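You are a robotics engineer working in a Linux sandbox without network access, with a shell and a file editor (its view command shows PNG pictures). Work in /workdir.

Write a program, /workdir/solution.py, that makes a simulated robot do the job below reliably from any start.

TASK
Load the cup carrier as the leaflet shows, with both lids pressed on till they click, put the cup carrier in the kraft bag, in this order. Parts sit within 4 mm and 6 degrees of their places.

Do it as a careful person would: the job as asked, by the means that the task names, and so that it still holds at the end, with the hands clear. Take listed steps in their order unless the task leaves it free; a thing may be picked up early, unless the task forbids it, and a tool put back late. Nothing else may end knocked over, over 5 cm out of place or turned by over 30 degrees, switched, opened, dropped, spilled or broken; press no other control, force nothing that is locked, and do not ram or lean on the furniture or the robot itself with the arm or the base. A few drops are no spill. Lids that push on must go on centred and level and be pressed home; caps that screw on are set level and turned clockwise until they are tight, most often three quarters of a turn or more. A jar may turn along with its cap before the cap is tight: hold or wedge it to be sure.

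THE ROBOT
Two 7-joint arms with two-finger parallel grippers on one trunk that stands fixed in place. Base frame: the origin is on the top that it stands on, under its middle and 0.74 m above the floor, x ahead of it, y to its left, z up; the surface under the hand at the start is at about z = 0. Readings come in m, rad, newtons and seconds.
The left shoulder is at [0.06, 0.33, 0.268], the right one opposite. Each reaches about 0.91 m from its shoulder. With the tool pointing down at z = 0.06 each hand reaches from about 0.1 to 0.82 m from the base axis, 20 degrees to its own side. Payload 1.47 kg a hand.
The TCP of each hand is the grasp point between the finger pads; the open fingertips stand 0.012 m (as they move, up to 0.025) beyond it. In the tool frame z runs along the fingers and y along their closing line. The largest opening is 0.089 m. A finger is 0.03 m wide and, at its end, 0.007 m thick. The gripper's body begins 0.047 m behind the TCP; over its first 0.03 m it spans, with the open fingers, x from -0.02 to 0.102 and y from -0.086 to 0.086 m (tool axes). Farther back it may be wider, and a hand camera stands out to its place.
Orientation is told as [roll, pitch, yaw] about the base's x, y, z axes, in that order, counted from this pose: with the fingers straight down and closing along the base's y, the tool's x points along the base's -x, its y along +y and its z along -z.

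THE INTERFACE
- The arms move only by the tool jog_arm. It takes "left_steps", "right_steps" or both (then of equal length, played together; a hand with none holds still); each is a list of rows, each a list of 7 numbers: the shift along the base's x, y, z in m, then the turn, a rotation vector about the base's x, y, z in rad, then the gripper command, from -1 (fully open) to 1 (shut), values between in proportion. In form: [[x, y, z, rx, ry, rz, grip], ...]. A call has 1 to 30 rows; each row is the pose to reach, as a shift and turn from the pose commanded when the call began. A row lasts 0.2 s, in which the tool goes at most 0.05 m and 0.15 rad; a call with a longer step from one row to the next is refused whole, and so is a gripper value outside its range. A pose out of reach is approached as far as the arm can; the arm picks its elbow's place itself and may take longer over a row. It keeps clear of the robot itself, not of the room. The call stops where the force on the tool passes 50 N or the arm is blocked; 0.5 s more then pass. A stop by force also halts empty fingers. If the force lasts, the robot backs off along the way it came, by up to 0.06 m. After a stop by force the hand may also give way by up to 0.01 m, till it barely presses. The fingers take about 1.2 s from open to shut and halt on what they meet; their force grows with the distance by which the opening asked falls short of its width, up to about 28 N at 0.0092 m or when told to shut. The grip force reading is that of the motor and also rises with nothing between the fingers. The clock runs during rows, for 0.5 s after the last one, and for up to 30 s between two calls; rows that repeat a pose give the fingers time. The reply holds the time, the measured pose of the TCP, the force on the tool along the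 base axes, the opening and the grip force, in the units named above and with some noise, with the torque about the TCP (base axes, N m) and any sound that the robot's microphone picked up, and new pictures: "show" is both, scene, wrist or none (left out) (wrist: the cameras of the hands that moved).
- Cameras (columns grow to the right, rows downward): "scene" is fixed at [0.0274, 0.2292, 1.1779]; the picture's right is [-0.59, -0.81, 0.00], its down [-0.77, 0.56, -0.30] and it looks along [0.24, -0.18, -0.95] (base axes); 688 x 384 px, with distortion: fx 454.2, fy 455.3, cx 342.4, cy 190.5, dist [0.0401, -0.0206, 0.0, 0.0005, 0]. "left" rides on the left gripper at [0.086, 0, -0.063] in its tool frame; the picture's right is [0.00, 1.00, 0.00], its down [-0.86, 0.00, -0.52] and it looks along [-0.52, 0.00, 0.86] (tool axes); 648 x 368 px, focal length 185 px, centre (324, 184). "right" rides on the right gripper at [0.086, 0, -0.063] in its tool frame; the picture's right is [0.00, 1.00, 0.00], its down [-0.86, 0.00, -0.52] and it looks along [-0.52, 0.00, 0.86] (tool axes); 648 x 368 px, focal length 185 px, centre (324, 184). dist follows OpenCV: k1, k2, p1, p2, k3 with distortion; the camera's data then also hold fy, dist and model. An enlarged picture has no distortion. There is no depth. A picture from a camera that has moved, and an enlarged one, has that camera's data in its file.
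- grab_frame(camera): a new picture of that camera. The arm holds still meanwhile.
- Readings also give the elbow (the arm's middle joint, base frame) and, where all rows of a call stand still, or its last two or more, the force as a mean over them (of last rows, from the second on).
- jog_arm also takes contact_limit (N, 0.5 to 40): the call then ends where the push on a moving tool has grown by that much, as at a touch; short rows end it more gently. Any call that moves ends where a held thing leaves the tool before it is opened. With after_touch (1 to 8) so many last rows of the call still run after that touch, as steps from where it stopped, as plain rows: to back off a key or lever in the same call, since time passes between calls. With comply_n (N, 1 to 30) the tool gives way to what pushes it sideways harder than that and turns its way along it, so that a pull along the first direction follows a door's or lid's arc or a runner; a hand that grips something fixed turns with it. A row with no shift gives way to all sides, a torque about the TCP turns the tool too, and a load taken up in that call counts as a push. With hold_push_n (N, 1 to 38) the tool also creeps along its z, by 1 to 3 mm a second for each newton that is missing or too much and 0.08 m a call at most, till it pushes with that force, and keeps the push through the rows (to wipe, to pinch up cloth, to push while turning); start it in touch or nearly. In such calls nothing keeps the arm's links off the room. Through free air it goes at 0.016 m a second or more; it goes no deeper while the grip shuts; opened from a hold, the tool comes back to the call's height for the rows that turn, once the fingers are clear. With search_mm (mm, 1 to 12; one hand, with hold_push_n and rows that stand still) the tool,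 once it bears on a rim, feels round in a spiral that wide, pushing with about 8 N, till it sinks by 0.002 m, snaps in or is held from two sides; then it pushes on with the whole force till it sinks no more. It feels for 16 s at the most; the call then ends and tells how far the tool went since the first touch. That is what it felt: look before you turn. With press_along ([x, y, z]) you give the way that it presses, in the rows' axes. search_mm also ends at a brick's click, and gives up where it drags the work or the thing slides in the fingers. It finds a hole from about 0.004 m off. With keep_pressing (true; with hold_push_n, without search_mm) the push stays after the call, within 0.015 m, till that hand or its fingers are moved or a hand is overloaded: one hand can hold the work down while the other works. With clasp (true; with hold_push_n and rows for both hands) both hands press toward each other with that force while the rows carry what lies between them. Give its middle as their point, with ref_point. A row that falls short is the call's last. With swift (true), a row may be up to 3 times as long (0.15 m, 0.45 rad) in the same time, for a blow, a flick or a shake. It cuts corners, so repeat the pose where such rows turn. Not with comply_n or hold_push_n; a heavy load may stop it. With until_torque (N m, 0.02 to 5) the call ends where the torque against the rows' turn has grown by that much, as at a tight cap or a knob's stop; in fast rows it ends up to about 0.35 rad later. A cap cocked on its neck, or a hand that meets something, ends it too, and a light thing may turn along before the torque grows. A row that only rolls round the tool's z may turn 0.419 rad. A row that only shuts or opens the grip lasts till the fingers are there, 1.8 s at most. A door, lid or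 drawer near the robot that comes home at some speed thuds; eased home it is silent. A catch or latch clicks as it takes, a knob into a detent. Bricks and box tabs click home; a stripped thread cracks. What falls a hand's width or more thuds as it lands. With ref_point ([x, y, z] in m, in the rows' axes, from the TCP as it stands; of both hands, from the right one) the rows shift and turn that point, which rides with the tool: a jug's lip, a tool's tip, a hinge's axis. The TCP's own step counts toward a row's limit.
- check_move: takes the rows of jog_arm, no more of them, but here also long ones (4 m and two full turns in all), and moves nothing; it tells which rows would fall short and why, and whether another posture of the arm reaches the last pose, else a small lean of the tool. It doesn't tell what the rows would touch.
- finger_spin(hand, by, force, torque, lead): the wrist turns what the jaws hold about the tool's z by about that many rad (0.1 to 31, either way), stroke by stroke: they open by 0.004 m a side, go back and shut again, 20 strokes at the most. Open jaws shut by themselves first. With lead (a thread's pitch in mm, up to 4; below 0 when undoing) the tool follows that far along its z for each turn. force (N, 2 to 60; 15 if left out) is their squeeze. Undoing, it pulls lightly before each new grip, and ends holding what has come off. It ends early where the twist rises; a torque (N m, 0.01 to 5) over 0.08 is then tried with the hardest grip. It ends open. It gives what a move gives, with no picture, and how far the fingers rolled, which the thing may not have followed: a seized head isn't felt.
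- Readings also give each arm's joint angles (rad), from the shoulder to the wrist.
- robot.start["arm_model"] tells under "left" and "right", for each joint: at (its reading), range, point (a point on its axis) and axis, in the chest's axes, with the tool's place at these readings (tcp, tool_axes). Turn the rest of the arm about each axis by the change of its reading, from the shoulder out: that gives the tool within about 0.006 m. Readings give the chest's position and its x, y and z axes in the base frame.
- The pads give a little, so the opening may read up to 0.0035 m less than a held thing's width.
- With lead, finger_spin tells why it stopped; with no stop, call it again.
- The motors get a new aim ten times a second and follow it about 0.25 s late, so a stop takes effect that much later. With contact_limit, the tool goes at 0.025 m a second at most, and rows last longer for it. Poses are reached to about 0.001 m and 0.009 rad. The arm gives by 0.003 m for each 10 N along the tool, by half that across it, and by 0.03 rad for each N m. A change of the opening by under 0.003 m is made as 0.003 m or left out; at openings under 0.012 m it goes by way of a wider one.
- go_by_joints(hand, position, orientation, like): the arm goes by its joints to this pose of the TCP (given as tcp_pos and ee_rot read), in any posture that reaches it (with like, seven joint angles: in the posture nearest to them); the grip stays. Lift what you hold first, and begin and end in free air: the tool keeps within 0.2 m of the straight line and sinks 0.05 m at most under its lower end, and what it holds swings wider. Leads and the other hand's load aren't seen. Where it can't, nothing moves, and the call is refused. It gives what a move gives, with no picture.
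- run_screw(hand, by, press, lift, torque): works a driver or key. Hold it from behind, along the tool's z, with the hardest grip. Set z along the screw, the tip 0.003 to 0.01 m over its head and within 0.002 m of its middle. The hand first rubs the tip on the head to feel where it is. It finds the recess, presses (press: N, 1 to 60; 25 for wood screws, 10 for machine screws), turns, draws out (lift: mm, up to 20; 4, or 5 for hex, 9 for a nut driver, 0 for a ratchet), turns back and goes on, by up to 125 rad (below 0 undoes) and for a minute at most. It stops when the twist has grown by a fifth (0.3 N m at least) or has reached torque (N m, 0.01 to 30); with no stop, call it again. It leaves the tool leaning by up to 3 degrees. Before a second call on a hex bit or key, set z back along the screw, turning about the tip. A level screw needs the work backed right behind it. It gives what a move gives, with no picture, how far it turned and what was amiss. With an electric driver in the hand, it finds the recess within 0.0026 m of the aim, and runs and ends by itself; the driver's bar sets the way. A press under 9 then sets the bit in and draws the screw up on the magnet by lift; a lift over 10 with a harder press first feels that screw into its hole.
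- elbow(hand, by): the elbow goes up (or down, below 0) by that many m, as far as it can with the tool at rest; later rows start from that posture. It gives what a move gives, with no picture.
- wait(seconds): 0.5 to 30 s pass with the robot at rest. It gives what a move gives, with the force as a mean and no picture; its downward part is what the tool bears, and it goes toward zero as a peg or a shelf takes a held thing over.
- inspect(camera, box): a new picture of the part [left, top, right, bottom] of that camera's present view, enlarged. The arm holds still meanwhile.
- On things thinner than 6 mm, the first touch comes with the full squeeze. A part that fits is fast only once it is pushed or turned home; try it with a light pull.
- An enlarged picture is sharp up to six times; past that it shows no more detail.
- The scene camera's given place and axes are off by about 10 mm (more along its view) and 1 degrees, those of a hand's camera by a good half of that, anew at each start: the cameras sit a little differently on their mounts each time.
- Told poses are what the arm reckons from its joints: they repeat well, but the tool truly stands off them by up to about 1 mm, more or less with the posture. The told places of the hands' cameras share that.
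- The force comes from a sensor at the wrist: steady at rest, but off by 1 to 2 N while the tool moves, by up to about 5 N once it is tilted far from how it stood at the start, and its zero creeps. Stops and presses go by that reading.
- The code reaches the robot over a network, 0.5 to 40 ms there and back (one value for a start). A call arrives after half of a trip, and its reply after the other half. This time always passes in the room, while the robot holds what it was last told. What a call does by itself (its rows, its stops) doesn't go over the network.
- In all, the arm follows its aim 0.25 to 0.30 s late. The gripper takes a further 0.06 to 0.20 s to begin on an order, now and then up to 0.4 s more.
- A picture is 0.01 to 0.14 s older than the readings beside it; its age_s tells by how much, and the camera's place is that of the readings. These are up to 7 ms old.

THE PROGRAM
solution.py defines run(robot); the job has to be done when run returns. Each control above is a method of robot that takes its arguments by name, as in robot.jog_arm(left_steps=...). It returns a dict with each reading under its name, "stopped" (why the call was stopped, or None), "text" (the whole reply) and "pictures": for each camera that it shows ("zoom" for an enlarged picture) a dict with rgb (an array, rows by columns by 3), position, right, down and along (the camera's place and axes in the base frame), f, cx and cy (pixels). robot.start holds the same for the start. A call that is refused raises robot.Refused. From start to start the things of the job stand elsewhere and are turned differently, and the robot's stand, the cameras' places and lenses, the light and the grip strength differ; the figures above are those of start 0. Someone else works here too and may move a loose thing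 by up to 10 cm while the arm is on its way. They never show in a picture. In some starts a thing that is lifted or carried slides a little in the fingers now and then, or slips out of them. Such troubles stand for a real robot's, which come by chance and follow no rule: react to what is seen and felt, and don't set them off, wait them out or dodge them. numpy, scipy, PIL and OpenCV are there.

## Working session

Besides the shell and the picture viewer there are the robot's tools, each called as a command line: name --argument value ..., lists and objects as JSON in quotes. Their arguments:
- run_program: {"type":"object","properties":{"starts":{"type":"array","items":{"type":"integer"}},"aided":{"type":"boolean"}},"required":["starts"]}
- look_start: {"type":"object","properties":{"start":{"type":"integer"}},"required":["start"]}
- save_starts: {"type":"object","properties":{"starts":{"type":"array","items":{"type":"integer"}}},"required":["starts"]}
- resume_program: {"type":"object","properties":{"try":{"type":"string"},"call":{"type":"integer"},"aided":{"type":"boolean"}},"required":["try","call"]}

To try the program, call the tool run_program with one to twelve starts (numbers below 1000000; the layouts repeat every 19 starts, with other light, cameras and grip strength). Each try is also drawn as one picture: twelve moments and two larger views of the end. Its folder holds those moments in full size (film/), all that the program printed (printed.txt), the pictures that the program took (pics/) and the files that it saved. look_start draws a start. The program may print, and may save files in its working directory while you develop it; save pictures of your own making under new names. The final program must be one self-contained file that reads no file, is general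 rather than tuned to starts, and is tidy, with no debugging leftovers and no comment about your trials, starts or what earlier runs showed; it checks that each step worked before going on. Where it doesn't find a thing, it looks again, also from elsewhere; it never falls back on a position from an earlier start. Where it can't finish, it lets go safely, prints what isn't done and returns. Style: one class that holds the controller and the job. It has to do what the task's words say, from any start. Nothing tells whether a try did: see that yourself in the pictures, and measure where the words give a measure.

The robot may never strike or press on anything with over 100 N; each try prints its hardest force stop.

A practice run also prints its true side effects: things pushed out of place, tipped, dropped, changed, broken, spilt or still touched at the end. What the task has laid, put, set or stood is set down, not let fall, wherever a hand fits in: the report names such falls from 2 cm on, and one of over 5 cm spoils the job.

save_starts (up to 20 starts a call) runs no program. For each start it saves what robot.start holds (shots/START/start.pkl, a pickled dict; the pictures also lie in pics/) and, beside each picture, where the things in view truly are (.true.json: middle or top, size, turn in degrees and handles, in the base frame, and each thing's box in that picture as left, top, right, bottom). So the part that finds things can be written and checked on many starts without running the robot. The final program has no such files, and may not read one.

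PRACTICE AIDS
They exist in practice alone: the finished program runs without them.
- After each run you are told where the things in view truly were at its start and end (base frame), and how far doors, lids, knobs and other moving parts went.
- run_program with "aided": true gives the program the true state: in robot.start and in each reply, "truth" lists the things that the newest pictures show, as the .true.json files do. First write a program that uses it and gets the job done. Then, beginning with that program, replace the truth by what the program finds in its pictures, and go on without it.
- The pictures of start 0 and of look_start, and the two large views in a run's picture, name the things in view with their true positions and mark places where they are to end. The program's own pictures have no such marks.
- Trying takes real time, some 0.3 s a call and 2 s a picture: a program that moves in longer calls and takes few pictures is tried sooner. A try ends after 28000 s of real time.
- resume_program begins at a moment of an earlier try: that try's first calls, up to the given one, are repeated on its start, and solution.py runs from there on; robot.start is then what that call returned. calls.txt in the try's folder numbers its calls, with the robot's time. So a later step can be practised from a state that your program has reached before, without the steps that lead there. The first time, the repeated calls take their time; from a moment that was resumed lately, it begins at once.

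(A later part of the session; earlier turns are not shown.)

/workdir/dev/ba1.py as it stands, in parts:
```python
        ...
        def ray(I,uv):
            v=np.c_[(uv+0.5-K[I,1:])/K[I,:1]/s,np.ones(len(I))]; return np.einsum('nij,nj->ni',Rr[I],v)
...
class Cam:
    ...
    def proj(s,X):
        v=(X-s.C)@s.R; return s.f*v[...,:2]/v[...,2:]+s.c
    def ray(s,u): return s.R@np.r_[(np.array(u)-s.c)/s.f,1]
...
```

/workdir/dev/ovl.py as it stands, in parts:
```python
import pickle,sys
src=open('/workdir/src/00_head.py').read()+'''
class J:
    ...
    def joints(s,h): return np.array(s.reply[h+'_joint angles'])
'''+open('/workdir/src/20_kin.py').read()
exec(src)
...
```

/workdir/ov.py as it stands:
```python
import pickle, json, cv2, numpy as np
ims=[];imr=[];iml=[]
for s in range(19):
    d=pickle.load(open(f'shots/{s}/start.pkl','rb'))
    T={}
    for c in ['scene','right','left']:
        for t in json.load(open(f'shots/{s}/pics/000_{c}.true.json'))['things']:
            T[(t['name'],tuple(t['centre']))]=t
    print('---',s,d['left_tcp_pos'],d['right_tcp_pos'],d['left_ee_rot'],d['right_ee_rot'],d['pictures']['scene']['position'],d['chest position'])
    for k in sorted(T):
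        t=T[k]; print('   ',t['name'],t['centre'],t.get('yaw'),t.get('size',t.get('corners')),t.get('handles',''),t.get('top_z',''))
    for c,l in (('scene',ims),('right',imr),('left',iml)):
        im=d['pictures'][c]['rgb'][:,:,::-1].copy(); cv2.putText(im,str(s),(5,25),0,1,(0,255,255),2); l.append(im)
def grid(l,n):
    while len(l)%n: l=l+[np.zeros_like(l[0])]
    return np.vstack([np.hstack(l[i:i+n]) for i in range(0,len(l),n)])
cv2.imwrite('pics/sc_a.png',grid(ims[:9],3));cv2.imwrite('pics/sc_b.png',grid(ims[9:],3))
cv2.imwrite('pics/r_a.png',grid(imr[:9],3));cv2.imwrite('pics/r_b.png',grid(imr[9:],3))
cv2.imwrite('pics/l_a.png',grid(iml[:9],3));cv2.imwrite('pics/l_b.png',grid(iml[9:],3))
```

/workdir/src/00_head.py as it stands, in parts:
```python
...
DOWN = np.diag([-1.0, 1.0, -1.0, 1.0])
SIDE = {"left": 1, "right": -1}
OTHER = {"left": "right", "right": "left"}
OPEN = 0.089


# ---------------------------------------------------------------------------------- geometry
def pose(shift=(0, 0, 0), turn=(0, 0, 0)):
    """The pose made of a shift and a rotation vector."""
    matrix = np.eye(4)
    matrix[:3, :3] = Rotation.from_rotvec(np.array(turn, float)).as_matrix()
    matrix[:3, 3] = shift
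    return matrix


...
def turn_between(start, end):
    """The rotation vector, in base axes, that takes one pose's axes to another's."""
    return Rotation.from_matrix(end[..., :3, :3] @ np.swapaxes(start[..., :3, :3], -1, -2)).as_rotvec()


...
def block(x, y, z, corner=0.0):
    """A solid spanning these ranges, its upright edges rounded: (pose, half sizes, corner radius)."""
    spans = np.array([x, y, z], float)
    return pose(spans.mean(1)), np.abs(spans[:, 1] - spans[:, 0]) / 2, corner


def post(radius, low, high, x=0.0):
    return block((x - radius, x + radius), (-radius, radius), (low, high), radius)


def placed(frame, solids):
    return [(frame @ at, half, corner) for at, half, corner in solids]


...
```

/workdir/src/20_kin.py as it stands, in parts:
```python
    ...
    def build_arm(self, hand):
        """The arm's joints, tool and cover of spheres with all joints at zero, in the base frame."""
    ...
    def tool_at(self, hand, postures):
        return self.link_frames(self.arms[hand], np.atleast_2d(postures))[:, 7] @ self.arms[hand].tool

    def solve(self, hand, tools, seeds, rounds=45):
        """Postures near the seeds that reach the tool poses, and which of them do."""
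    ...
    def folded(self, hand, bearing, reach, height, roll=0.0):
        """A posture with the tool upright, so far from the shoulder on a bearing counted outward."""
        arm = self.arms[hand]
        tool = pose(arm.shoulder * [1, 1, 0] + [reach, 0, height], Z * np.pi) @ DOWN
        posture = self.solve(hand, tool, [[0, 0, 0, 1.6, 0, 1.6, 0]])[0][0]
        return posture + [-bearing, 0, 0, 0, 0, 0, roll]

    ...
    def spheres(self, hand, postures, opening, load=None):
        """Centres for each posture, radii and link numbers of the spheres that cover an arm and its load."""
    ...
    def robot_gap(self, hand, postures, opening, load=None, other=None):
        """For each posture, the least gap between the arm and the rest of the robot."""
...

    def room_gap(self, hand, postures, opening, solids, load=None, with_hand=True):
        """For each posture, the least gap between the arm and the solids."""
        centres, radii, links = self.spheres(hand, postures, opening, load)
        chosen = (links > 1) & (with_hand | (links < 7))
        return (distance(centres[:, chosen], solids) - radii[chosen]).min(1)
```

View /workdir/pics/a.png

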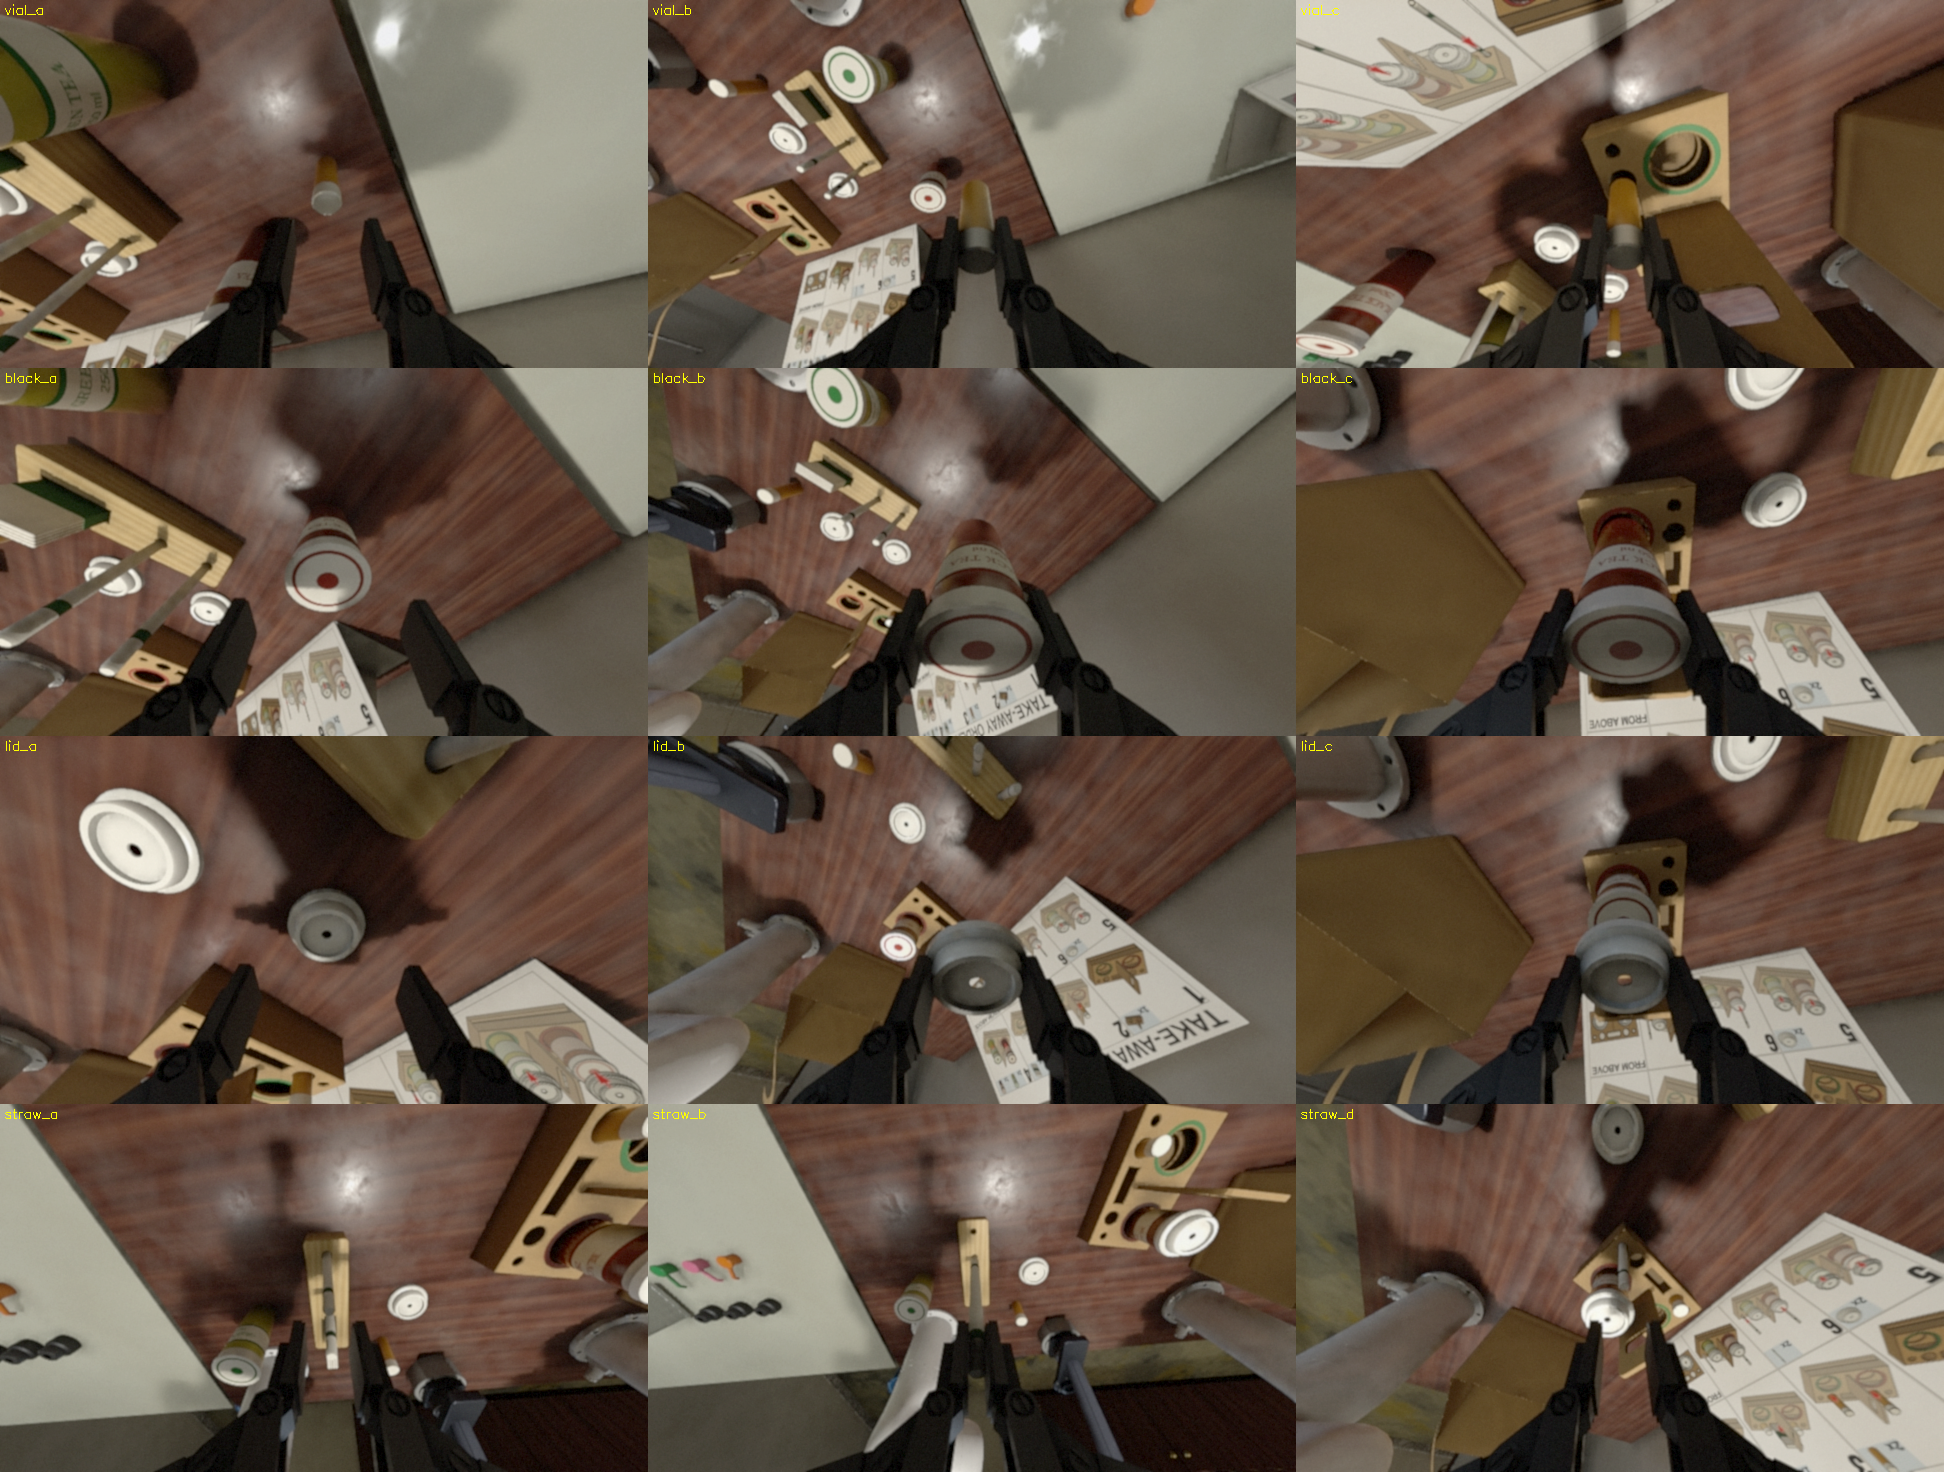

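View /workdir/pics/b.png

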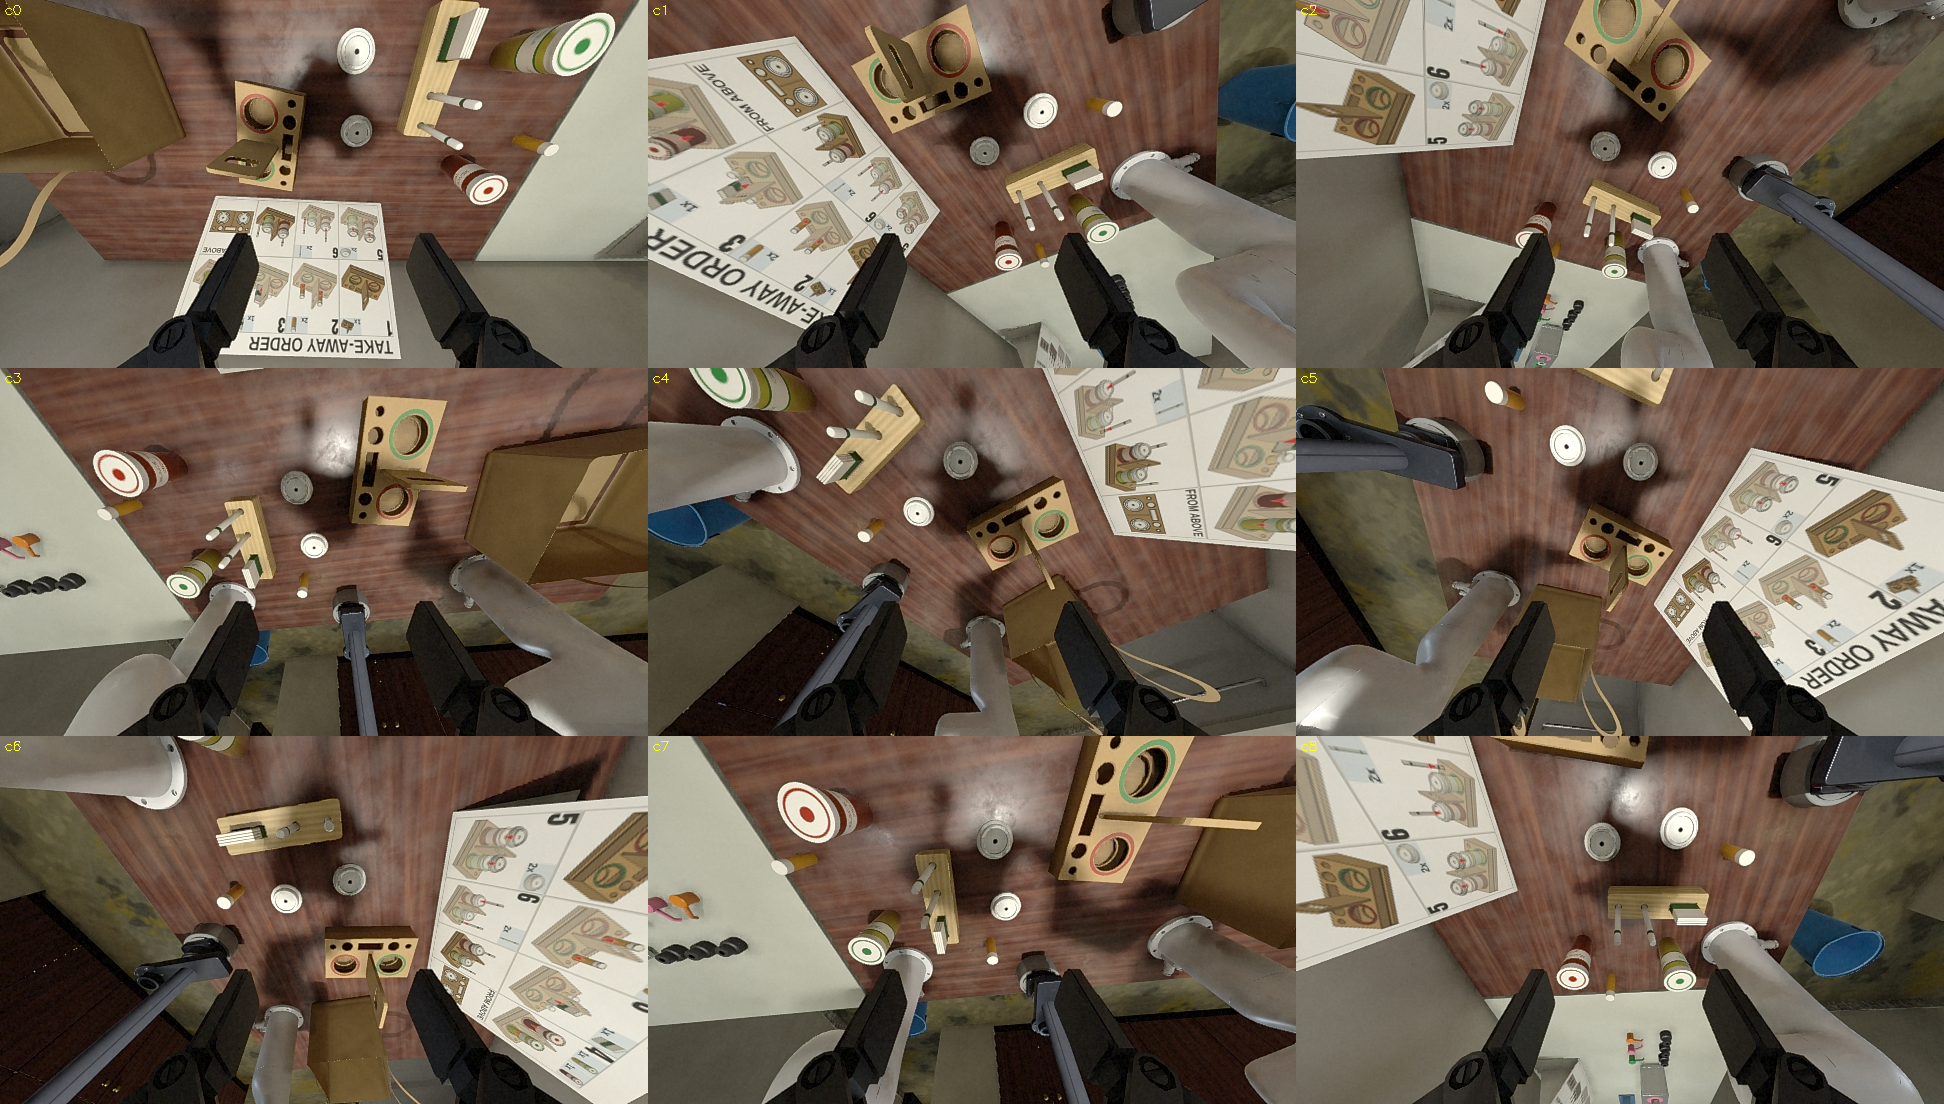

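```bash
cd /workdir && python3 - <<'E'
import pickle,numpy as np
L=pickle.load(open('runs/007_start5/log.pkl','rb'))
print(L[1]['own'].keys()); print({k:v for k,v in L[1]['pic'].items() if k!='rgb'})
print(L[1]['own']['text'][:1500])
d=pickle.load(open('shots/0/start.pkl','rb')); print(d['arm_model']['left']['range'])
E
python3 ov.py | cut -c1-130 | tail -n +146 | cut -c1-75; cat runs/007_start5/calls.txt | head -20
```

```text
dict_keys(['stopped', 'text', 'taken', 'truth'])
{'position': array([0.2768, 0.4674, 0.1881]), 'right': array([ 4.767e-01,  8.790e-01, -7.000e-04]), 'down': array([ 0.7524, -0.4076,  0.5174]), 'along': array([ 0.4546, -0.2473, -0.8558]), 'f': 184.9, 'cx': 324.0, 'cy': 184.0, 'age_s': 0.087}
taken
[[-3.05433, 3.05433], [-2.02458, 2.05949], [-3.05433, 3.05433], [-0.05236, 3.15905], [-3.05433, 3.05433], [-1.65806, 3.10669], [-3.05433, 3.05433]]
--- 12 [0.3204, 0.004, 0.5196] [0.2107, -0.2412, 0.5819] [0.0, 0.0, 0.0] [0
    black tea cup [0.278, -0.087, 0.058] -111.0 [0.06, 0.06, 0.115]  
    cup carrier [0.287, -0.255, 0.089] 128.0 [0.194, 0.114, 0.177] [[0.297,
    green tea cup [-0.014, 0.202, 0.058] -95.0 [0.06, 0.06, 0.115]  
    kraft bag [0.259, -0.51, 0.075] None [[0.165, -0.38, 0.027], [0.165, -0
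    napkin bundle [0.255, 0.109, 0.05] -165.0 [0.05, 0.014, 0.09]  
    paper-wrapped straw [0.328, 0.128, 0.08] -75.0 [0.01, 0.01, 0.15]  
    paper-wrapped straw [0.376, 0.141, 0.08] -75.0 [0.01, 0.01, 0.15]  
    sip lid [0.089, -0.165, 0.01] -157.0 [0.065, 0.065, 0.02]  
    sip lid [0.119, 0.044, 0.01] -6.0 [0.065, 0.065, 0.02]  
    syrup vial [0.31, 0.237, 0.035] -160.0 [0.022, 0.022, 0.07]  
    syrup vial [0.388, 0.254, 0.035] -139.0 [0.022, 0.022, 0.07]  
--- 13 [0.2644, 0.2891, 0.4967] [0.3274, -0.3307, 0.4971] [0.0, 0.0, -0.002
    black tea cup [0.386, 0.186, 0.058] -62.0 [0.06, 0.06, 0.115]  
    cup carrier [0.264, 0.013, 0.089] -171.0 [0.194, 0.114, 0.177] [[0.262,
    green tea cup [0.26, 0.252, 0.058] -32.0 [0.06, 0.06, 0.115]  
    kraft bag [0.259, -0.21, 0.075] None [[0.165, -0.08, 0.027], [0.165, -0
    napkin bundle [0.17, 0.399, 0.05] -159.0 [0.05, 0.014, 0.09]  
    paper-wrapped straw [0.241, 0.426, 0.08] -69.0 [0.01, 0.01, 0.15]  
    paper-wrapped straw [0.287, 0.444, 0.08] -69.0 [0.01, 0.01, 0.15]  
    sip lid [0.061, 0.158, 0.01] 154.0 [0.065, 0.065, 0.02]  
    sip lid [0.233, 0.561, 0.01] -73.0 [0.065, 0.065, 0.02]  
    syrup vial [0.12, 0.574, 0.035] 135.0 [0.022, 0.022, 0.07]  
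    syrup vial [0.381, 0.425, 0.035] 130.0 [0.022, 0.022, 0.07]  
--- 14 [0.2861, 0.1435, 0.5706] [0.3569, -0.1611, 0.4771] [-0.002, 0.005, -
    black tea cup [0.356, -0.148, 0.058] -57.0 [0.06, 0.06, 0.115]  
    cup carrier [0.147, -0.124, 0.089] -70.0 [0.194, 0.114, 0.177] [[0.135,
    green tea cup [0.4, 0.098, 0.058] -91.0 [0.06, 0.06, 0.115]  
    kraft bag [0.259, -0.41, 0.075] None [[0.165, -0.28, 0.027], [0.165, -0
    leaflet [0.563, -0.078, 0.133] -92.0 [0.42, 0.193, 0.265]  
    napkin bundle [0.221, 0.244, 0.05] -178.0 [0.05, 0.014, 0.09]  
    paper-wrapped straw [0.296, 0.246, 0.08] -88.0 [0.01, 0.01, 0.15]  
    paper-wrapped straw [0.346, 0.248, 0.08] -88.0 [0.01, 0.01, 0.15]  
    sip lid [0.24, 0.091, 0.01] -64.0 [0.065, 0.065, 0.02]  
    sip lid [0.242, 0.346, 0.01] -102.0 [0.065, 0.065, 0.02]  
    syrup vial [0.158, 0.175, 0.035] 84.0 [0.022, 0.022, 0.07]  
    syrup vial [0.409, 0.314, 0.035] 92.0 [0.022, 0.022, 0.07]  
--- 15 [0.0748, 0.6234, 0.5116] [0.3203, 0.0044, 0.4552] [0.0, 0.0, 0.0] [0
    black tea cup [0.247, 0.243, 0.058] -111.0 [0.06, 0.06, 0.115]  
    cup carrier [0.263, 0.04, 0.089] 14.0 [0.194, 0.114, 0.177] [[0.266, 0.
    green tea cup [0.21, 0.573, 0.058] -101.0 [0.06, 0.06, 0.115]  
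    kraft bag [0.259, -0.21, 0.075] None [[0.165, -0.08, 0.027], [0.165, -0
    napkin bundle [0.298, 0.385, 0.05] -174.0 [0.05, 0.014, 0.09]  
    paper-wrapped straw [0.373, 0.393, 0.08] -84.0 [0.01, 0.01, 0.15]  
    paper-wrapped straw [0.423, 0.398, 0.08] -84.0 [0.01, 0.01, 0.15]  
    sip lid [0.131, 0.434, 0.01] 46.0 [0.065, 0.065, 0.02]  
    sip lid [0.409, 0.181, 0.01] -40.0 [0.065, 0.065, 0.02]  
    syrup vial [0.198, 0.162, 0.035] -136.0 [0.022, 0.022, 0.07]  
    syrup vial [0.283, 0.525, 0.035] 47.0 [0.022, 0.022, 0.07]  
--- 16 [0.0663, 0.6239, 0.5062] [0.3166, 0.0477, 0.455] [0.0, 0.0, 0.0] [0.
    black tea cup [0.317, 0.302, 0.058] -23.0 [0.06, 0.06, 0.115]  
    cup carrier [0.228, 0.124, 0.089] -20.0 [0.194, 0.114, 0.177] [[0.224, 
    green tea cup [0.346, 0.521, 0.058] 14.0 [0.06, 0.06, 0.115]  
    kraft bag [0.259, -0.11, 0.075] None [[0.165, 0.02, 0.027], [0.165, -0.
    napkin bundle [0.144, 0.508, 0.05] -179.0 [0.05, 0.014, 0.09]  
    paper-wrapped straw [0.219, 0.509, 0.08] -89.0 [0.01, 0.01, 0.15]  
    paper-wrapped straw [0.269, 0.51, 0.08] -89.0 [0.01, 0.01, 0.15]  
    sip lid [-0.008, 0.576, 0.01] -157.0 [0.065, 0.065, 0.02]  
    sip lid [0.213, 0.359, 0.01] -163.0 [0.065, 0.065, 0.02]  
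    syrup vial [0.17, 0.686, 0.035] 77.0 [0.022, 0.022, 0.07]  
    syrup vial [0.339, 0.388, 0.035] -17.0 [0.022, 0.022, 0.07]  
--- 17 [0.3201, 0.014, 0.4758] [0.4337, -0.3296, 0.4757] [0.0, 0.0, 0.002] 
    black tea cup [0.269, -0.034, 0.058] -148.0 [0.06, 0.06, 0.115]  
    cup carrier [0.094, -0.202, 0.089] 3.0 [0.194, 0.114, 0.177] [[0.094, -
    green tea cup [0.203, 0.234, 0.058] 52.0 [0.06, 0.06, 0.115]  
    kraft bag [0.259, -0.51, 0.075] None [[0.165, -0.38, 0.027], [0.165, -0
    leaflet [0.54, 0.014, 0.133] -92.0 [0.42, 0.193, 0.265]  
    napkin bundle [0.258, 0.121, 0.05] 159.0 [0.05, 0.014, 0.09]  
    paper-wrapped straw [0.328, 0.094, 0.08] -111.0 [0.01, 0.01, 0.15]  
    paper-wrapped straw [0.375, 0.077, 0.08] -111.0 [0.01, 0.01, 0.15]  
    sip lid [0.115, -0.001, 0.01] 41.0 [0.065, 0.065, 0.02]  
    sip lid [0.321, -0.267, 0.01] 32.0 [0.065, 0.065, 0.02]  
    syrup vial [0.057, 0.137, 0.035] 116.0 [0.022, 0.022, 0.07]  
    syrup vial [0.402, 0.242, 0.035] 128.0 [0.022, 0.022, 0.07]  
--- 18 [0.5289, 0.0744, 0.4551] [0.2994, -0.2514, 0.4988] [0.0, 0.0, 0.002]
    black tea cup [0.333, 0.263, 0.058] -107.0 [0.06, 0.06, 0.115]  
    cup carrier [0.248, -0.187, 0.089] -77.0 [0.194, 0.114, 0.177] [[0.235,
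    green tea cup [0.406, -0.103, 0.058] -57.0 [0.06, 0.06, 0.115]  
    kraft bag [0.259, -0.51, 0.075] None [[0.165, -0.38, 0.027], [0.165, -0
    leaflet [0.577, 0.027, 0.133] -94.0 [0.42, 0.193, 0.265]  
    napkin bundle [0.22, 0.131, 0.05] -180.0 [0.05, 0.014, 0.09]  
    paper-wrapped straw [0.295, 0.132, 0.08] -90.0 [0.01, 0.01, 0.15]  
    paper-wrapped straw [0.345, 0.132, 0.08] -90.0 [0.01, 0.01, 0.15]  
    sip lid [0.071, 0.156, 0.01] -178.0 [0.065, 0.065, 0.02]  
    sip lid [0.351, 0.022, 0.01] 127.0 [0.065, 0.065, 0.02]  
    syrup vial [0.169, 0.045, 0.035] 152.0 [0.022, 0.022, 0.07]  
    syrup vial [0.211, 0.322, 0.035] 61.0 [0.022, 0.022, 0.07]  
1 2.4 s jog_arm
2 7.3 s go_by_joints
3 8.3 s wait
4 14.5 s jog_arm
5 14.5 s grab_frame
6 16.1 s jog_arm
7 17.9 s go_by_joints
8 18.9 s wait
9 21.0 s jog_arm
10 27.1 s go_by_joints
11 28.1 s wait
12 29.7 s jog_arm
13 29.7 s grab_frame
14 32.3 s jog_arm
15 34.1 s jog_arm
16 35.8 s jog_arm
17 36.9 s wait
18 36.9 s grab_frame
19 39.9 s go_by_joints
20 40.9 s wait
```

```bash
cd /workdir && cat > dev/leaf.py <<'E'
import sys; sys.path.insert(0,'dev')
from ba1 import *
L=pickle.load(open('runs/006_start5/log.pkl','rb')); x=np.load('dev/x5r.npy')
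P={l['name']:Cam(l['pic'],x) for l in L if l['hand']=='right'}
def tri(obs):
    A=np.zeros((3,3));b=np.zeros(3)
    for n,u in obs:
        c=P[n];d=c.ray(u);d/=np.linalg.norm(d);M=np.eye(3)-np.outer(d,d);A+=M;b+=M@c.C
    X=np.linalg.solve(A,b); print(X,[np.round(P[n].proj(X)-u,1) for n,u in obs]); return X
a=tri([('c0',(382,203)),('c1',(940-648,211)),('c2',(1513-1296,144)),('c6',(453,812-736)),('c5',(1752-1296,449-368))])
b=tri([('c0',(216,196)),('c1',(795-648,37)),('c4',(1114-648,534-368)),('c5',(1654-1296,607-368))])
print(np.linalg.norm(a-b))
for l in L[:200]:
    for t in l['own'].get('truth',[]):
        if t['name'] in('leaflet',) or 'stand' in t['name']: print(t)
    if l['name']=='c1':break
u=(b-a)/np.linalg.norm(b-a); n=np.cross([0,0,1],u); print(u,n)
c=P['c0']
for px in [(400,358),(389,270)]:
    d=c.ray(px); t=((a-c.C)@u)/(d@u); X=c.C+d*t; print(X,(X-a)@n,np.linalg.norm(X-a))
c=P['c5']
E
python3 dev/leaf.py; grep -h -i -E "leaflet|stand" runs/00[678]*/printed.txt | head
```

```text
[0.5182 0.1582 0.0084] [array([-1.4,  0.3]), array([-0.3, -0.2]), array([-0.8,  1.1]), array([-0. ,  0.2]), array([-0.6, -1.8])]
[ 0.4914 -0.2538  0.0166] [array([-0.7,  0.9]), array([-1.1,  0.7]), array([0.4, 1.3]), array([-0.5, -2.2])]
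0.4129931947933294
{'name': 'straw stand', 'centre': [0.24, 0.198, 0.02], 'size': [0.19, 0.055, 0.04], 'yaw': 176.0, 'tilt': 0, 'foot_top_z': [0.0, 0.04]}
{'name': 'leaflet', 'centre': [0.603, -0.057, 0.133], 'size': [0.42, 0.193, 0.265], 'yaw': -93.0, 'tilt': 0, 'foot_top_z': [0.0, 0.265]}
{'name': 'straw stand', 'centre': [0.24, 0.198, 0.02], 'size': [0.19, 0.055, 0.04], 'yaw': 176.0, 'tilt': 0, 'foot_top_z': [0.0, 0.04]}
{'name': 'leaflet', 'centre': [0.603, -0.057, 0.133], 'size': [0.42, 0.193, 0.265], 'yaw': -93.0, 'tilt': 0, 'foot_top_z': [0.0, 0.265]}
{'name': 'straw stand', 'centre': [0.24, 0.198, 0.02], 'size': [0.19, 0.055, 0.04], 'yaw': 176.0, 'tilt': 0, 'foot_top_z': [0.0, 0.04]}
{'name': 'leaflet', 'centre': [0.603, -0.057, 0.133], 'size': [0.42, 0.193, 0.265], 'yaw': -93.0, 'tilt': 0, 'foot_top_z': [0.0, 0.265]}
{'name': 'straw stand', 'centre': [0.24, 0.198, 0.02], 'size': [0.19, 0.055, 0.04], 'yaw': 176.0, 'tilt': 0, 'foot_top_z': [0.0, 0.04]}
{'name': 'leaflet', 'centre': [0.603, -0.057, 0.133], 'size': [0.42, 0.193, 0.265], 'yaw': -93.0, 'tilt': 0, 'foot_top_z': [0.0, 0.265]}
{'name': 'straw stand', 'centre': [0.24, 0.198, 0.02], 'size': [0.19, 0.055, 0.04], 'yaw': 176.0, 'tilt': 0, 'foot_top_z': [0.0, 0.04]}
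{'name': 'leaflet', 'centre': [0.603, -0.057, 0.133], 'size': [0.42, 0.193, 0.265], 'yaw': -93.0, 'tilt': 0, 'foot_top_z': [0.0, 0.265]}
{'name': 'straw stand', 'centre': [0.24, 0.198, 0.02], 'size': [0.19, 0.055, 0.04], 'yaw': 176.0, 'tilt': 0, 'foot_top_z': [0.0, 0.04]}
{'name': 'leaflet', 'centre': [0.603, -0.057, 0.133], 'size': [0.42, 0.193, 0.265], 'yaw': -93.0, 'tilt': 0, 'foot_top_z': [0.0, 0.265]}
[-0.0648 -0.9977  0.0199] [ 0.9977 -0.0648  0.    ]
[0.6805 0.1527 0.2613] 0.16233562126087778 0.3005396533708465
[0.6013 0.1554 0.1386] 0.0831494618642178 0.15451445776572093
```

```bash
cd /workdir && cat > src/10_things.py <<'E'
# ---------------------------------------------------------------------------------- the things

BOARD = pose((0, -0.0965, 0.012), X * 1.005)
SOLIDS = {
    "vial": [post(0.011, 0, 0.07)],
    "napkin": [block((-0.025, 0.025), (-0.007, 0.007), (0, 0.09))],
    "cup": [post(0.024, 0, 0.04), post(0.027, 0.04, 0.085), post(0.03, 0.085, 0.115)],
    "lid": [post(0.0325, 0, 0.008), post(0.026, 0.008, 0.02)],
    "straw": [post(0.005, 0, 0.15)],
    "stand": [block((-0.095, 0.095), (-0.0275, 0.0275), (0, 0.04))],
    "carrier": [block((-0.097, 0.097), (-0.057, 0.057), (0, 0.05)), block((-0.003, 0.003), (-0.049, 0.021), (0.05, 0.177))],
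    "bag": [block((side * 0.088, side * 0.095), (-0.137, 0.137), (0, 0.155)) for side in (1, -1)]
           + [block((-0.095, 0.095), (side * 0.128, side * 0.137), (0, 0.155)) for side in (1, -1)],
    "leaflet": placed(BOARD, [block((-0.21, 0.21), (0, 0.297), (-0.16, 0))]),
}
WALL = block((-2, 2), (0.08, 1), (-1, 2))
TABLE = block((-2, 2), (-2, 2), (-1, 0))


E
cat > src/15_class.py <<'E'
class Unfinished(Exception):
    """The job cannot go on."""


class Packer:
    """Drives the two arms and does the job with them."""

    def __init__(self, robot):
        self.robot, self.reply = robot, robot.start
        self.arms = {hand: self.build_arm(hand) for hand in SIDE}
        self.opening = dict.fromkeys(SIDE, OPEN)
        self.mounts = {hand: np.zeros(6) for hand in SIDE}
        self.things = []
        self.held = None

    # ------------------------------------------------------------------------------ readings

    def call(self, control, **arguments):
        self.reply = getattr(self.robot, control)(**arguments)

    def joints(self, hand):
        return np.array(self.reply[hand + "_joint angles"])

    def tool(self, hand):
        turn = Rotation.from_euler("xyz", self.reply[hand + "_ee_rot"]).as_rotvec()
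        return pose(self.reply[hand + "_tcp_pos"], turn) @ DOWN

E
cat > src/30_motion.py <<'E'

    def obstacles(self, *leave_out):
        """The solids of all known things but the held one and these, and the wall behind the leaflet."""
        gone = [id(thing) for thing in leave_out + (tuple(self.held.things) if self.held else ())]
        return [solid for thing in self.things if id(thing) not in gone
                for solid in placed(thing.frame, SOLIDS[thing.kind] + [WALL] * (thing.kind == "leaflet"))]

    def transit_gap(self, hand, postures):
        """For each posture, how much room is left beyond what a move through free air needs."""
        load = self.held.beads if self.held else None
        low = block((-2, 2), (-2, 2), (-1, 0.165 if self.things else 0.275))
        gap = np.minimum(self.robot_gap(hand, postures, self.opening[hand], load) - ROBOT_MARGIN,
                         self.room_gap(hand, postures, self.opening[hand], self.obstacles() + [TABLE], load) - 0.02)
        gap = np.minimum(gap, self.room_gap(hand, postures, self.opening[hand], [low], load, first_link=7))
        if self.held:
            upright = (self.tool_at(hand, postures) @ self.held.grasp)[:, 2, 2]
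            gap = np.minimum(gap, 0.1 * (upright - np.cos(self.held.lean)))
        return gap

    # ------------------------------------------------------------------------------ motion

    def rows(self, hand, target, step):
        start = self.tool(hand)
        change = np.r_[target[:3, 3] - start[:3, 3], turn_between(start, target)]
        count = int(min(max(np.linalg.norm(change[:3]) / step, np.linalg.norm(change[3:]) / 0.14), 29)) + 1
        return {hand + "_steps": [[*(change * (k + 1) / count).tolist(), 1 - 2 * self.opening[hand] / OPEN] for k in range(count)]}

    def glide(self, hand, target, step=0.04, **options):
        """Move the tool along a straight line; tells whether it got there."""
        self.call("jog_arm", **self.rows(hand, target, step), **options)
        return not self.reply["stopped"] and np.linalg.norm(self.tool(hand)[:3, 3] - target[:3, 3]) < 0.003

    def grip(self, hand, opening):
        """Drive the fingers to an opening; gives the opening that they reach."""
        self.opening[hand] = opening
        self.call("jog_arm", **{hand + "_steps": [[0, 0, 0, 0, 0, 0, 1 - 2 * opening / OPEN]] * 2})
        return self.reply[hand + "_grip_width"]

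    def swing(self, hand, posture):
        """Turn the joints evenly to a posture, in pieces that keep the tool near a straight line."""
        start = self.joints(hand)
        pieces = int(np.abs(posture - start)[:6].max() / 1.1) + 1
        for goal in np.linspace(start, posture, pieces + 1)[1:]:
            tool = self.tool_at(hand, goal)[0]
            angles = Rotation.from_matrix((tool @ DOWN)[:3, :3]).as_euler("xyz")
            try:
                self.call("go_by_joints", hand=hand, position=tool[:3, 3].tolist(), orientation=angles.tolist(), like=goal.tolist())
            except self.robot.Refused:
                return False
            if self.reply["stopped"] or np.abs(self.joints(hand) - goal).max() > 0.6:
                return False
        return True

    def route(self, hand, goal, barred=()):
        """The postures of the shortest free way to a goal posture, or None."""
        start = self.joints(hand)
        ends = np.array([start, goal])
        lifted, good = self.solve(hand, pose(Z * 0.12) @ self.tool_at(hand, ends), ends)
        stops = [self.arms[hand].stops + np.r_[np.zeros(6), roll] for roll in ends[:, 6]]
        nodes = np.vstack([ends, lifted[good], *stops])
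        need = np.minimum(self.transit_gap(hand, ends) - 0.003, 0)
        queue, done = [(0.0, 0.0, [0])], set()
        while queue:
            _, length, path = heapq.heappop(queue)
            if path[-1] in done:
                continue
            if len(path) > 1:
                leg = nodes[path[-2:]]
                between = np.linspace(*leg, int(np.abs(leg[1] - leg[0]).max() / 0.1) + 2)
                least = min(need[0] * (path[-2] == 0), need[1] * (path[-1] == 1))
                if any(np.abs(leg[1] - other).max() < 0.01 for other in barred if len(path) == 2) or any(
                        self.transit_gap(hand, between[k::4]).min() < least for k in range(min(4, len(between)))):
                    continue
            if path[-1] == 1:
                return nodes[path[1:]]
            done.add(path[-1])
            ahead = length + 0.4 + np.linalg.norm(nodes - nodes[path[-1]], axis=1)
            for node in set(range(len(nodes))) - done if len(path) < 5 else {1}:
                heapq.heappush(queue, (ahead[node] + np.linalg.norm(nodes[node] - goal), ahead[node], path + [node]))
        return None

    def travel(self, hand, goal):
        """Take an arm through free air to a posture; tells whether it got there."""
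        barred = []
        while len(barred) < 6 and (way := self.route(hand, goal, barred)) is not None:
            failed = next((posture for posture in way if not self.swing(hand, posture)), None)
            if failed is None:
                return True
            barred.append(failed)
        return False

    def park(self, hand):
        """Swing an arm behind the table, out of the other's way."""
        posture = self.folded(hand, 2.8, 0.35, 0.5, self.joints(hand)[6])
        if np.abs(posture - self.joints(hand)).max() > 0.3 and not self.travel(hand, posture):
            raise Unfinished(f"the {hand} arm finds no way to its resting place")
E
python3 - <<'E'
import re
s=open('/workdir/src/20_kin.py').read()
s=s.replace('''    def room_gap(self, hand, postures, opening, solids, load=None, with_hand=True):
        """For each posture, the least gap between the arm and the solids."""
        centres, radii, links = self.spheres(hand, postures, opening, load)
        chosen = (links > 1) & (with_hand | (links < 7))''','''    def room_gap(self, hand, postures, opening, solids, load=None, first_link=2, last_link=7):
        """For each posture, the least gap between these links of the arm and the solids."""
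        centres, radii, links = self.spheres(hand, postures, opening, load)
        chosen = (links >= first_link) & (links <= last_link)''')
open('/workdir/src/20_kin.py','w').write(s)
s=open('/workdir/src/15_class.py').read()
s=s.replace('''        self.opening = dict''','''        for hand, arm in self.arms.items():
            arm.stops = np.array([self.folded(hand, bearing, *spot) for bearing in np.arange(-1.6, 2.9, 0.4)
                                  for spot in ((0.15, 0.58), (0.3, 0.45), (0.48, 0.45))])
        self.opening = dict''')
open('/workdir/src/15_class.py','w').write(s)
s=open('/workdir/src/00_head.py').read()
s=s.replace("OPEN = 0.089\n","OPEN = 0.089\nROBOT_MARGIN = 0.01\n")
open('/workdir/src/00_head.py','w').write(s)
E
cat > build.sh <<'E'
#!/bin/sh
# usage: build.sh [extra files]  -> solution.py
cd /workdir; cat src/[0-9]*.py "$@" > solution.py; cp solution.py dev/sol.py
E
chmod +x build.sh
cat > dev/p1.py <<'E'


def run(robot):
    import time, pickle
    np.set_printoptions(precision=3,suppress=True,linewidth=200)
    c=Packer(robot); t=time.process_time()
    c.park('left'); print('parked',c.joints('left'),c.reply['time'],time.process_time()-t)
    h='right'; rng=np.random.default_rng(0); c.grip(h,0.07); log=[]
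    sh=c.arms[h].shoulder
    for k in range(60):
        r=rng.choice([0.11,0.125,0.14,0.16,0.18,0.2]); z=rng.choice([0.04,0.04,0.08,0.11,0.16]); b=rng.uniform(-1.7,-1.2)
        P=sh*[1,1,0]+[r*np.cos(b),r*np.sin(b),z]
        n=300; yaw=rng.uniform(-3.14,3.14,n)
        T=np.array([pose(P,Z*y)@DOWN for y in yaw])
        seeds=rng.uniform([b-1.5,-1.2,-1.5,1.5,-3,-1.4,-3],[b+1.5,0.6,1.5,2.9,3,1.8,3],(n,7))
        q,ok=c.solve(h,T,seeds); g=c.robot_gap(h,q,0.07); qs=[q]
        for zz in np.linspace(z,0.34,6)[1:]:
            T2=T.copy();T2[:,2,3]=zz; q2,o=c.solve(h,T2,qs[-1],15); ok&=o; qs.append(q2); g=np.minimum(g,c.robot_gap(h,q2,0.07))
        ok&=c.room_gap(h,q,0.07,[TABLE],last_link=6)>0.1
        if not ok.any(): print('none',r,z); continue
        want=rng.uniform(0.0,0.035); i=np.argmin(np.where(ok,abs(g-want),9))
        print('---',r,z,'feasible',ok.sum(),'best',g[ok].max().round(3),'chosen',g[i].round(3),q[i],qs[-1][i])
        t=time.process_time(); t0=c.reply['time']
        if not c.travel(h,qs[-1][i]): print('no travel',c.joints(h)); continue
        print('  at',c.joints(h),'cpu %.1f sim %.1f'%(time.process_time()-t,c.reply['time']-t0),c.robot_gap(h,c.joints(h),0.07))
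        top=c.tool(h)
        cm=robot.check_move(**c.rows(h,T[i],0.04))
        got=c.glide(h,T[i]); ex=[l for l in c.reply['text'].split('\n') if 'reach' in l or 'stop' in l]
        print('  down',got,c.tool(h)[2,3].round(3),c.joints(h),'gap',c.robot_gap(h,c.joints(h),0.07),ex,cm['right hand would fall short'] if 'right hand would fall short' in cm else cm.keys())
        log.append((got,c.joints(h),ex,q[i]))
        got=c.glide(h,top); ex=[l for l in c.reply['text'].split('\n') if 'reach' in l or 'stop' in l]
        print('  up',got,c.joints(h),ex)
        if c.tool(h)[2,3]<0.3: c.glide(h,pose(sh*[1,1,0]+[0,-0.25,c.tool(h)[2,3]])@pose(turn=turn_between(np.eye(4),c.tool(h)))); c.glide(h,pose(Z*0.25)@c.tool(h))
        if c.reply['time']>1100: break
    pickle.dump(log,open('log.pkl','wb'))
E
./build.sh dev/p1.py; cat > dev/fake.py <<'E'
import pickle,sys,json,numpy as np
sys.path.insert(0,'/workdir/dev')
np.set_printoptions(precision=3,suppress=True,linewidth=200)
class Fake:
    class Refused(Exception): pass
    def __init__(s,n): s.start=pickle.load(open(f'/workdir/shots/{n}/start.pkl','rb'))
E
python3 - <<'E'
import sys,time; sys.path.insert(0,'dev')
from fake import *; from sol import *
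for n in range(19):
    t=time.time(); c=Packer(Fake(n)); o=[]
    for h in('left','right'):
        w=c.route(h,c.folded(h,2.8,0.35,0.5,c.joints(h)[6])); o.append(None if w is None else len(w))
    print(n,o,round(time.time()-t,2),c.transit_gap('left',c.joints('left')[None]))
E
```

```text
0 [1, 1] 1.34 [0.097]
1 [1, 1] 1.4 [0.092]
2 [1, 1] 1.22 [0.103]
3 [1, 1] 1.31 [0.115]
4 [1, 1] 1.18 [0.145]
5 [1, 1] 1.24 [0.079]
6 [1, 1] 1.15 [0.081]
7 [1, 1] 1.15 [0.144]
8 [1, 1] 1.2 [0.115]
9 [1, 1] 1.22 [0.049]
10 [1, 1] 1.21 [0.13]
11 [1, 1] 1.2 [0.101]
12 [1, 1] 1.2 [0.115]
13 [1, 1] 1.2 [0.106]
14 [1, 1] 1.18 [0.096]
15 [1, 1] 1.23 [0.128]
16 [1, 1] 1.16 [0.13]
17 [1, 1] 1.16 [0.148]
18 [1, 1] 1.24 [0.122]
```

```bash
cd /workdir && python3 - <<'E'
s=open('src/10_things.py').read()
s=s.replace("TABLE = ","""# Until the wall has been seen, the arms stay inside the nearest places where it could stand.
UNSEEN = [solid for side in (1, 0, -1) for solid in placed(pose((0.06, 0.33 * side, 0), Z * side * np.pi / 4),
                                                           [block((0.31 if side else 0.62, 1), (-2, 2), (-1, 2))])]
TABLE = """)
open('src/10_things.py','w').write(s)
s=open('src/30_motion.py').read()
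s=s.replace("""WALL] * (thing.kind == "leaflet"))]""","""WALL] * (thing.kind == "leaflet"))] or UNSEEN""")
open('src/30_motion.py','w').write(s)
s=open('dev/p1.py').read()
s=s.replace("    h='right';","    global UNSEEN; UNSEEN=UNSEEN[1:2]+[block((0.16,0.36),(-0.25,0.03),(0,0.27))]\n    h='right';")
open('dev/p1.py','w').write(s)
E
./build.sh dev/p1.py
python3 - <<'E'
import sys,time; sys.path.insert(0,'dev')
from fake import *; from sol import *
for n in range(19):
    t=time.time(); c=Packer(Fake(n)); o=[]
    for h in('left','right'):
        w=c.route(h,c.folded(h,2.8,0.35,0.5,c.joints(h)[6])); o.append(None if w is None else len(w))
    print(n,o,round(time.time()-t,2),c.transit_gap('left',c.joints('left')[None]))
E
```

```text
0 [2, 2] 1.91 [0.097]
1 [2, 2] 1.74 [0.092]
2 [1, 2] 1.61 [0.009]
3 [1, 2] 1.61 [0.008]
4 [2, 2] 1.75 [0.145]
5 [2, 2] 1.79 [0.079]
6 [2, 2] 1.7 [0.081]
7 [1, 2] 1.52 [-0.07]
8 [2, 2] 1.65 [0.064]
9 [2, 2] 1.6 [0.049]
10 [2, 2] 1.66 [0.13]
11 [2, 3] 2.35 [0.039]
12 [2, 2] 1.67 [0.115]
13 [2, 2] 1.66 [0.077]
14 [2, 2] 1.7 [0.096]
15 [1, 2] 1.53 [0.003]
16 [1, 2] 1.51 [0.008]
17 [2, 2] 1.67 [0.148]
18 [2, 2] 1.75 [0.057]
```

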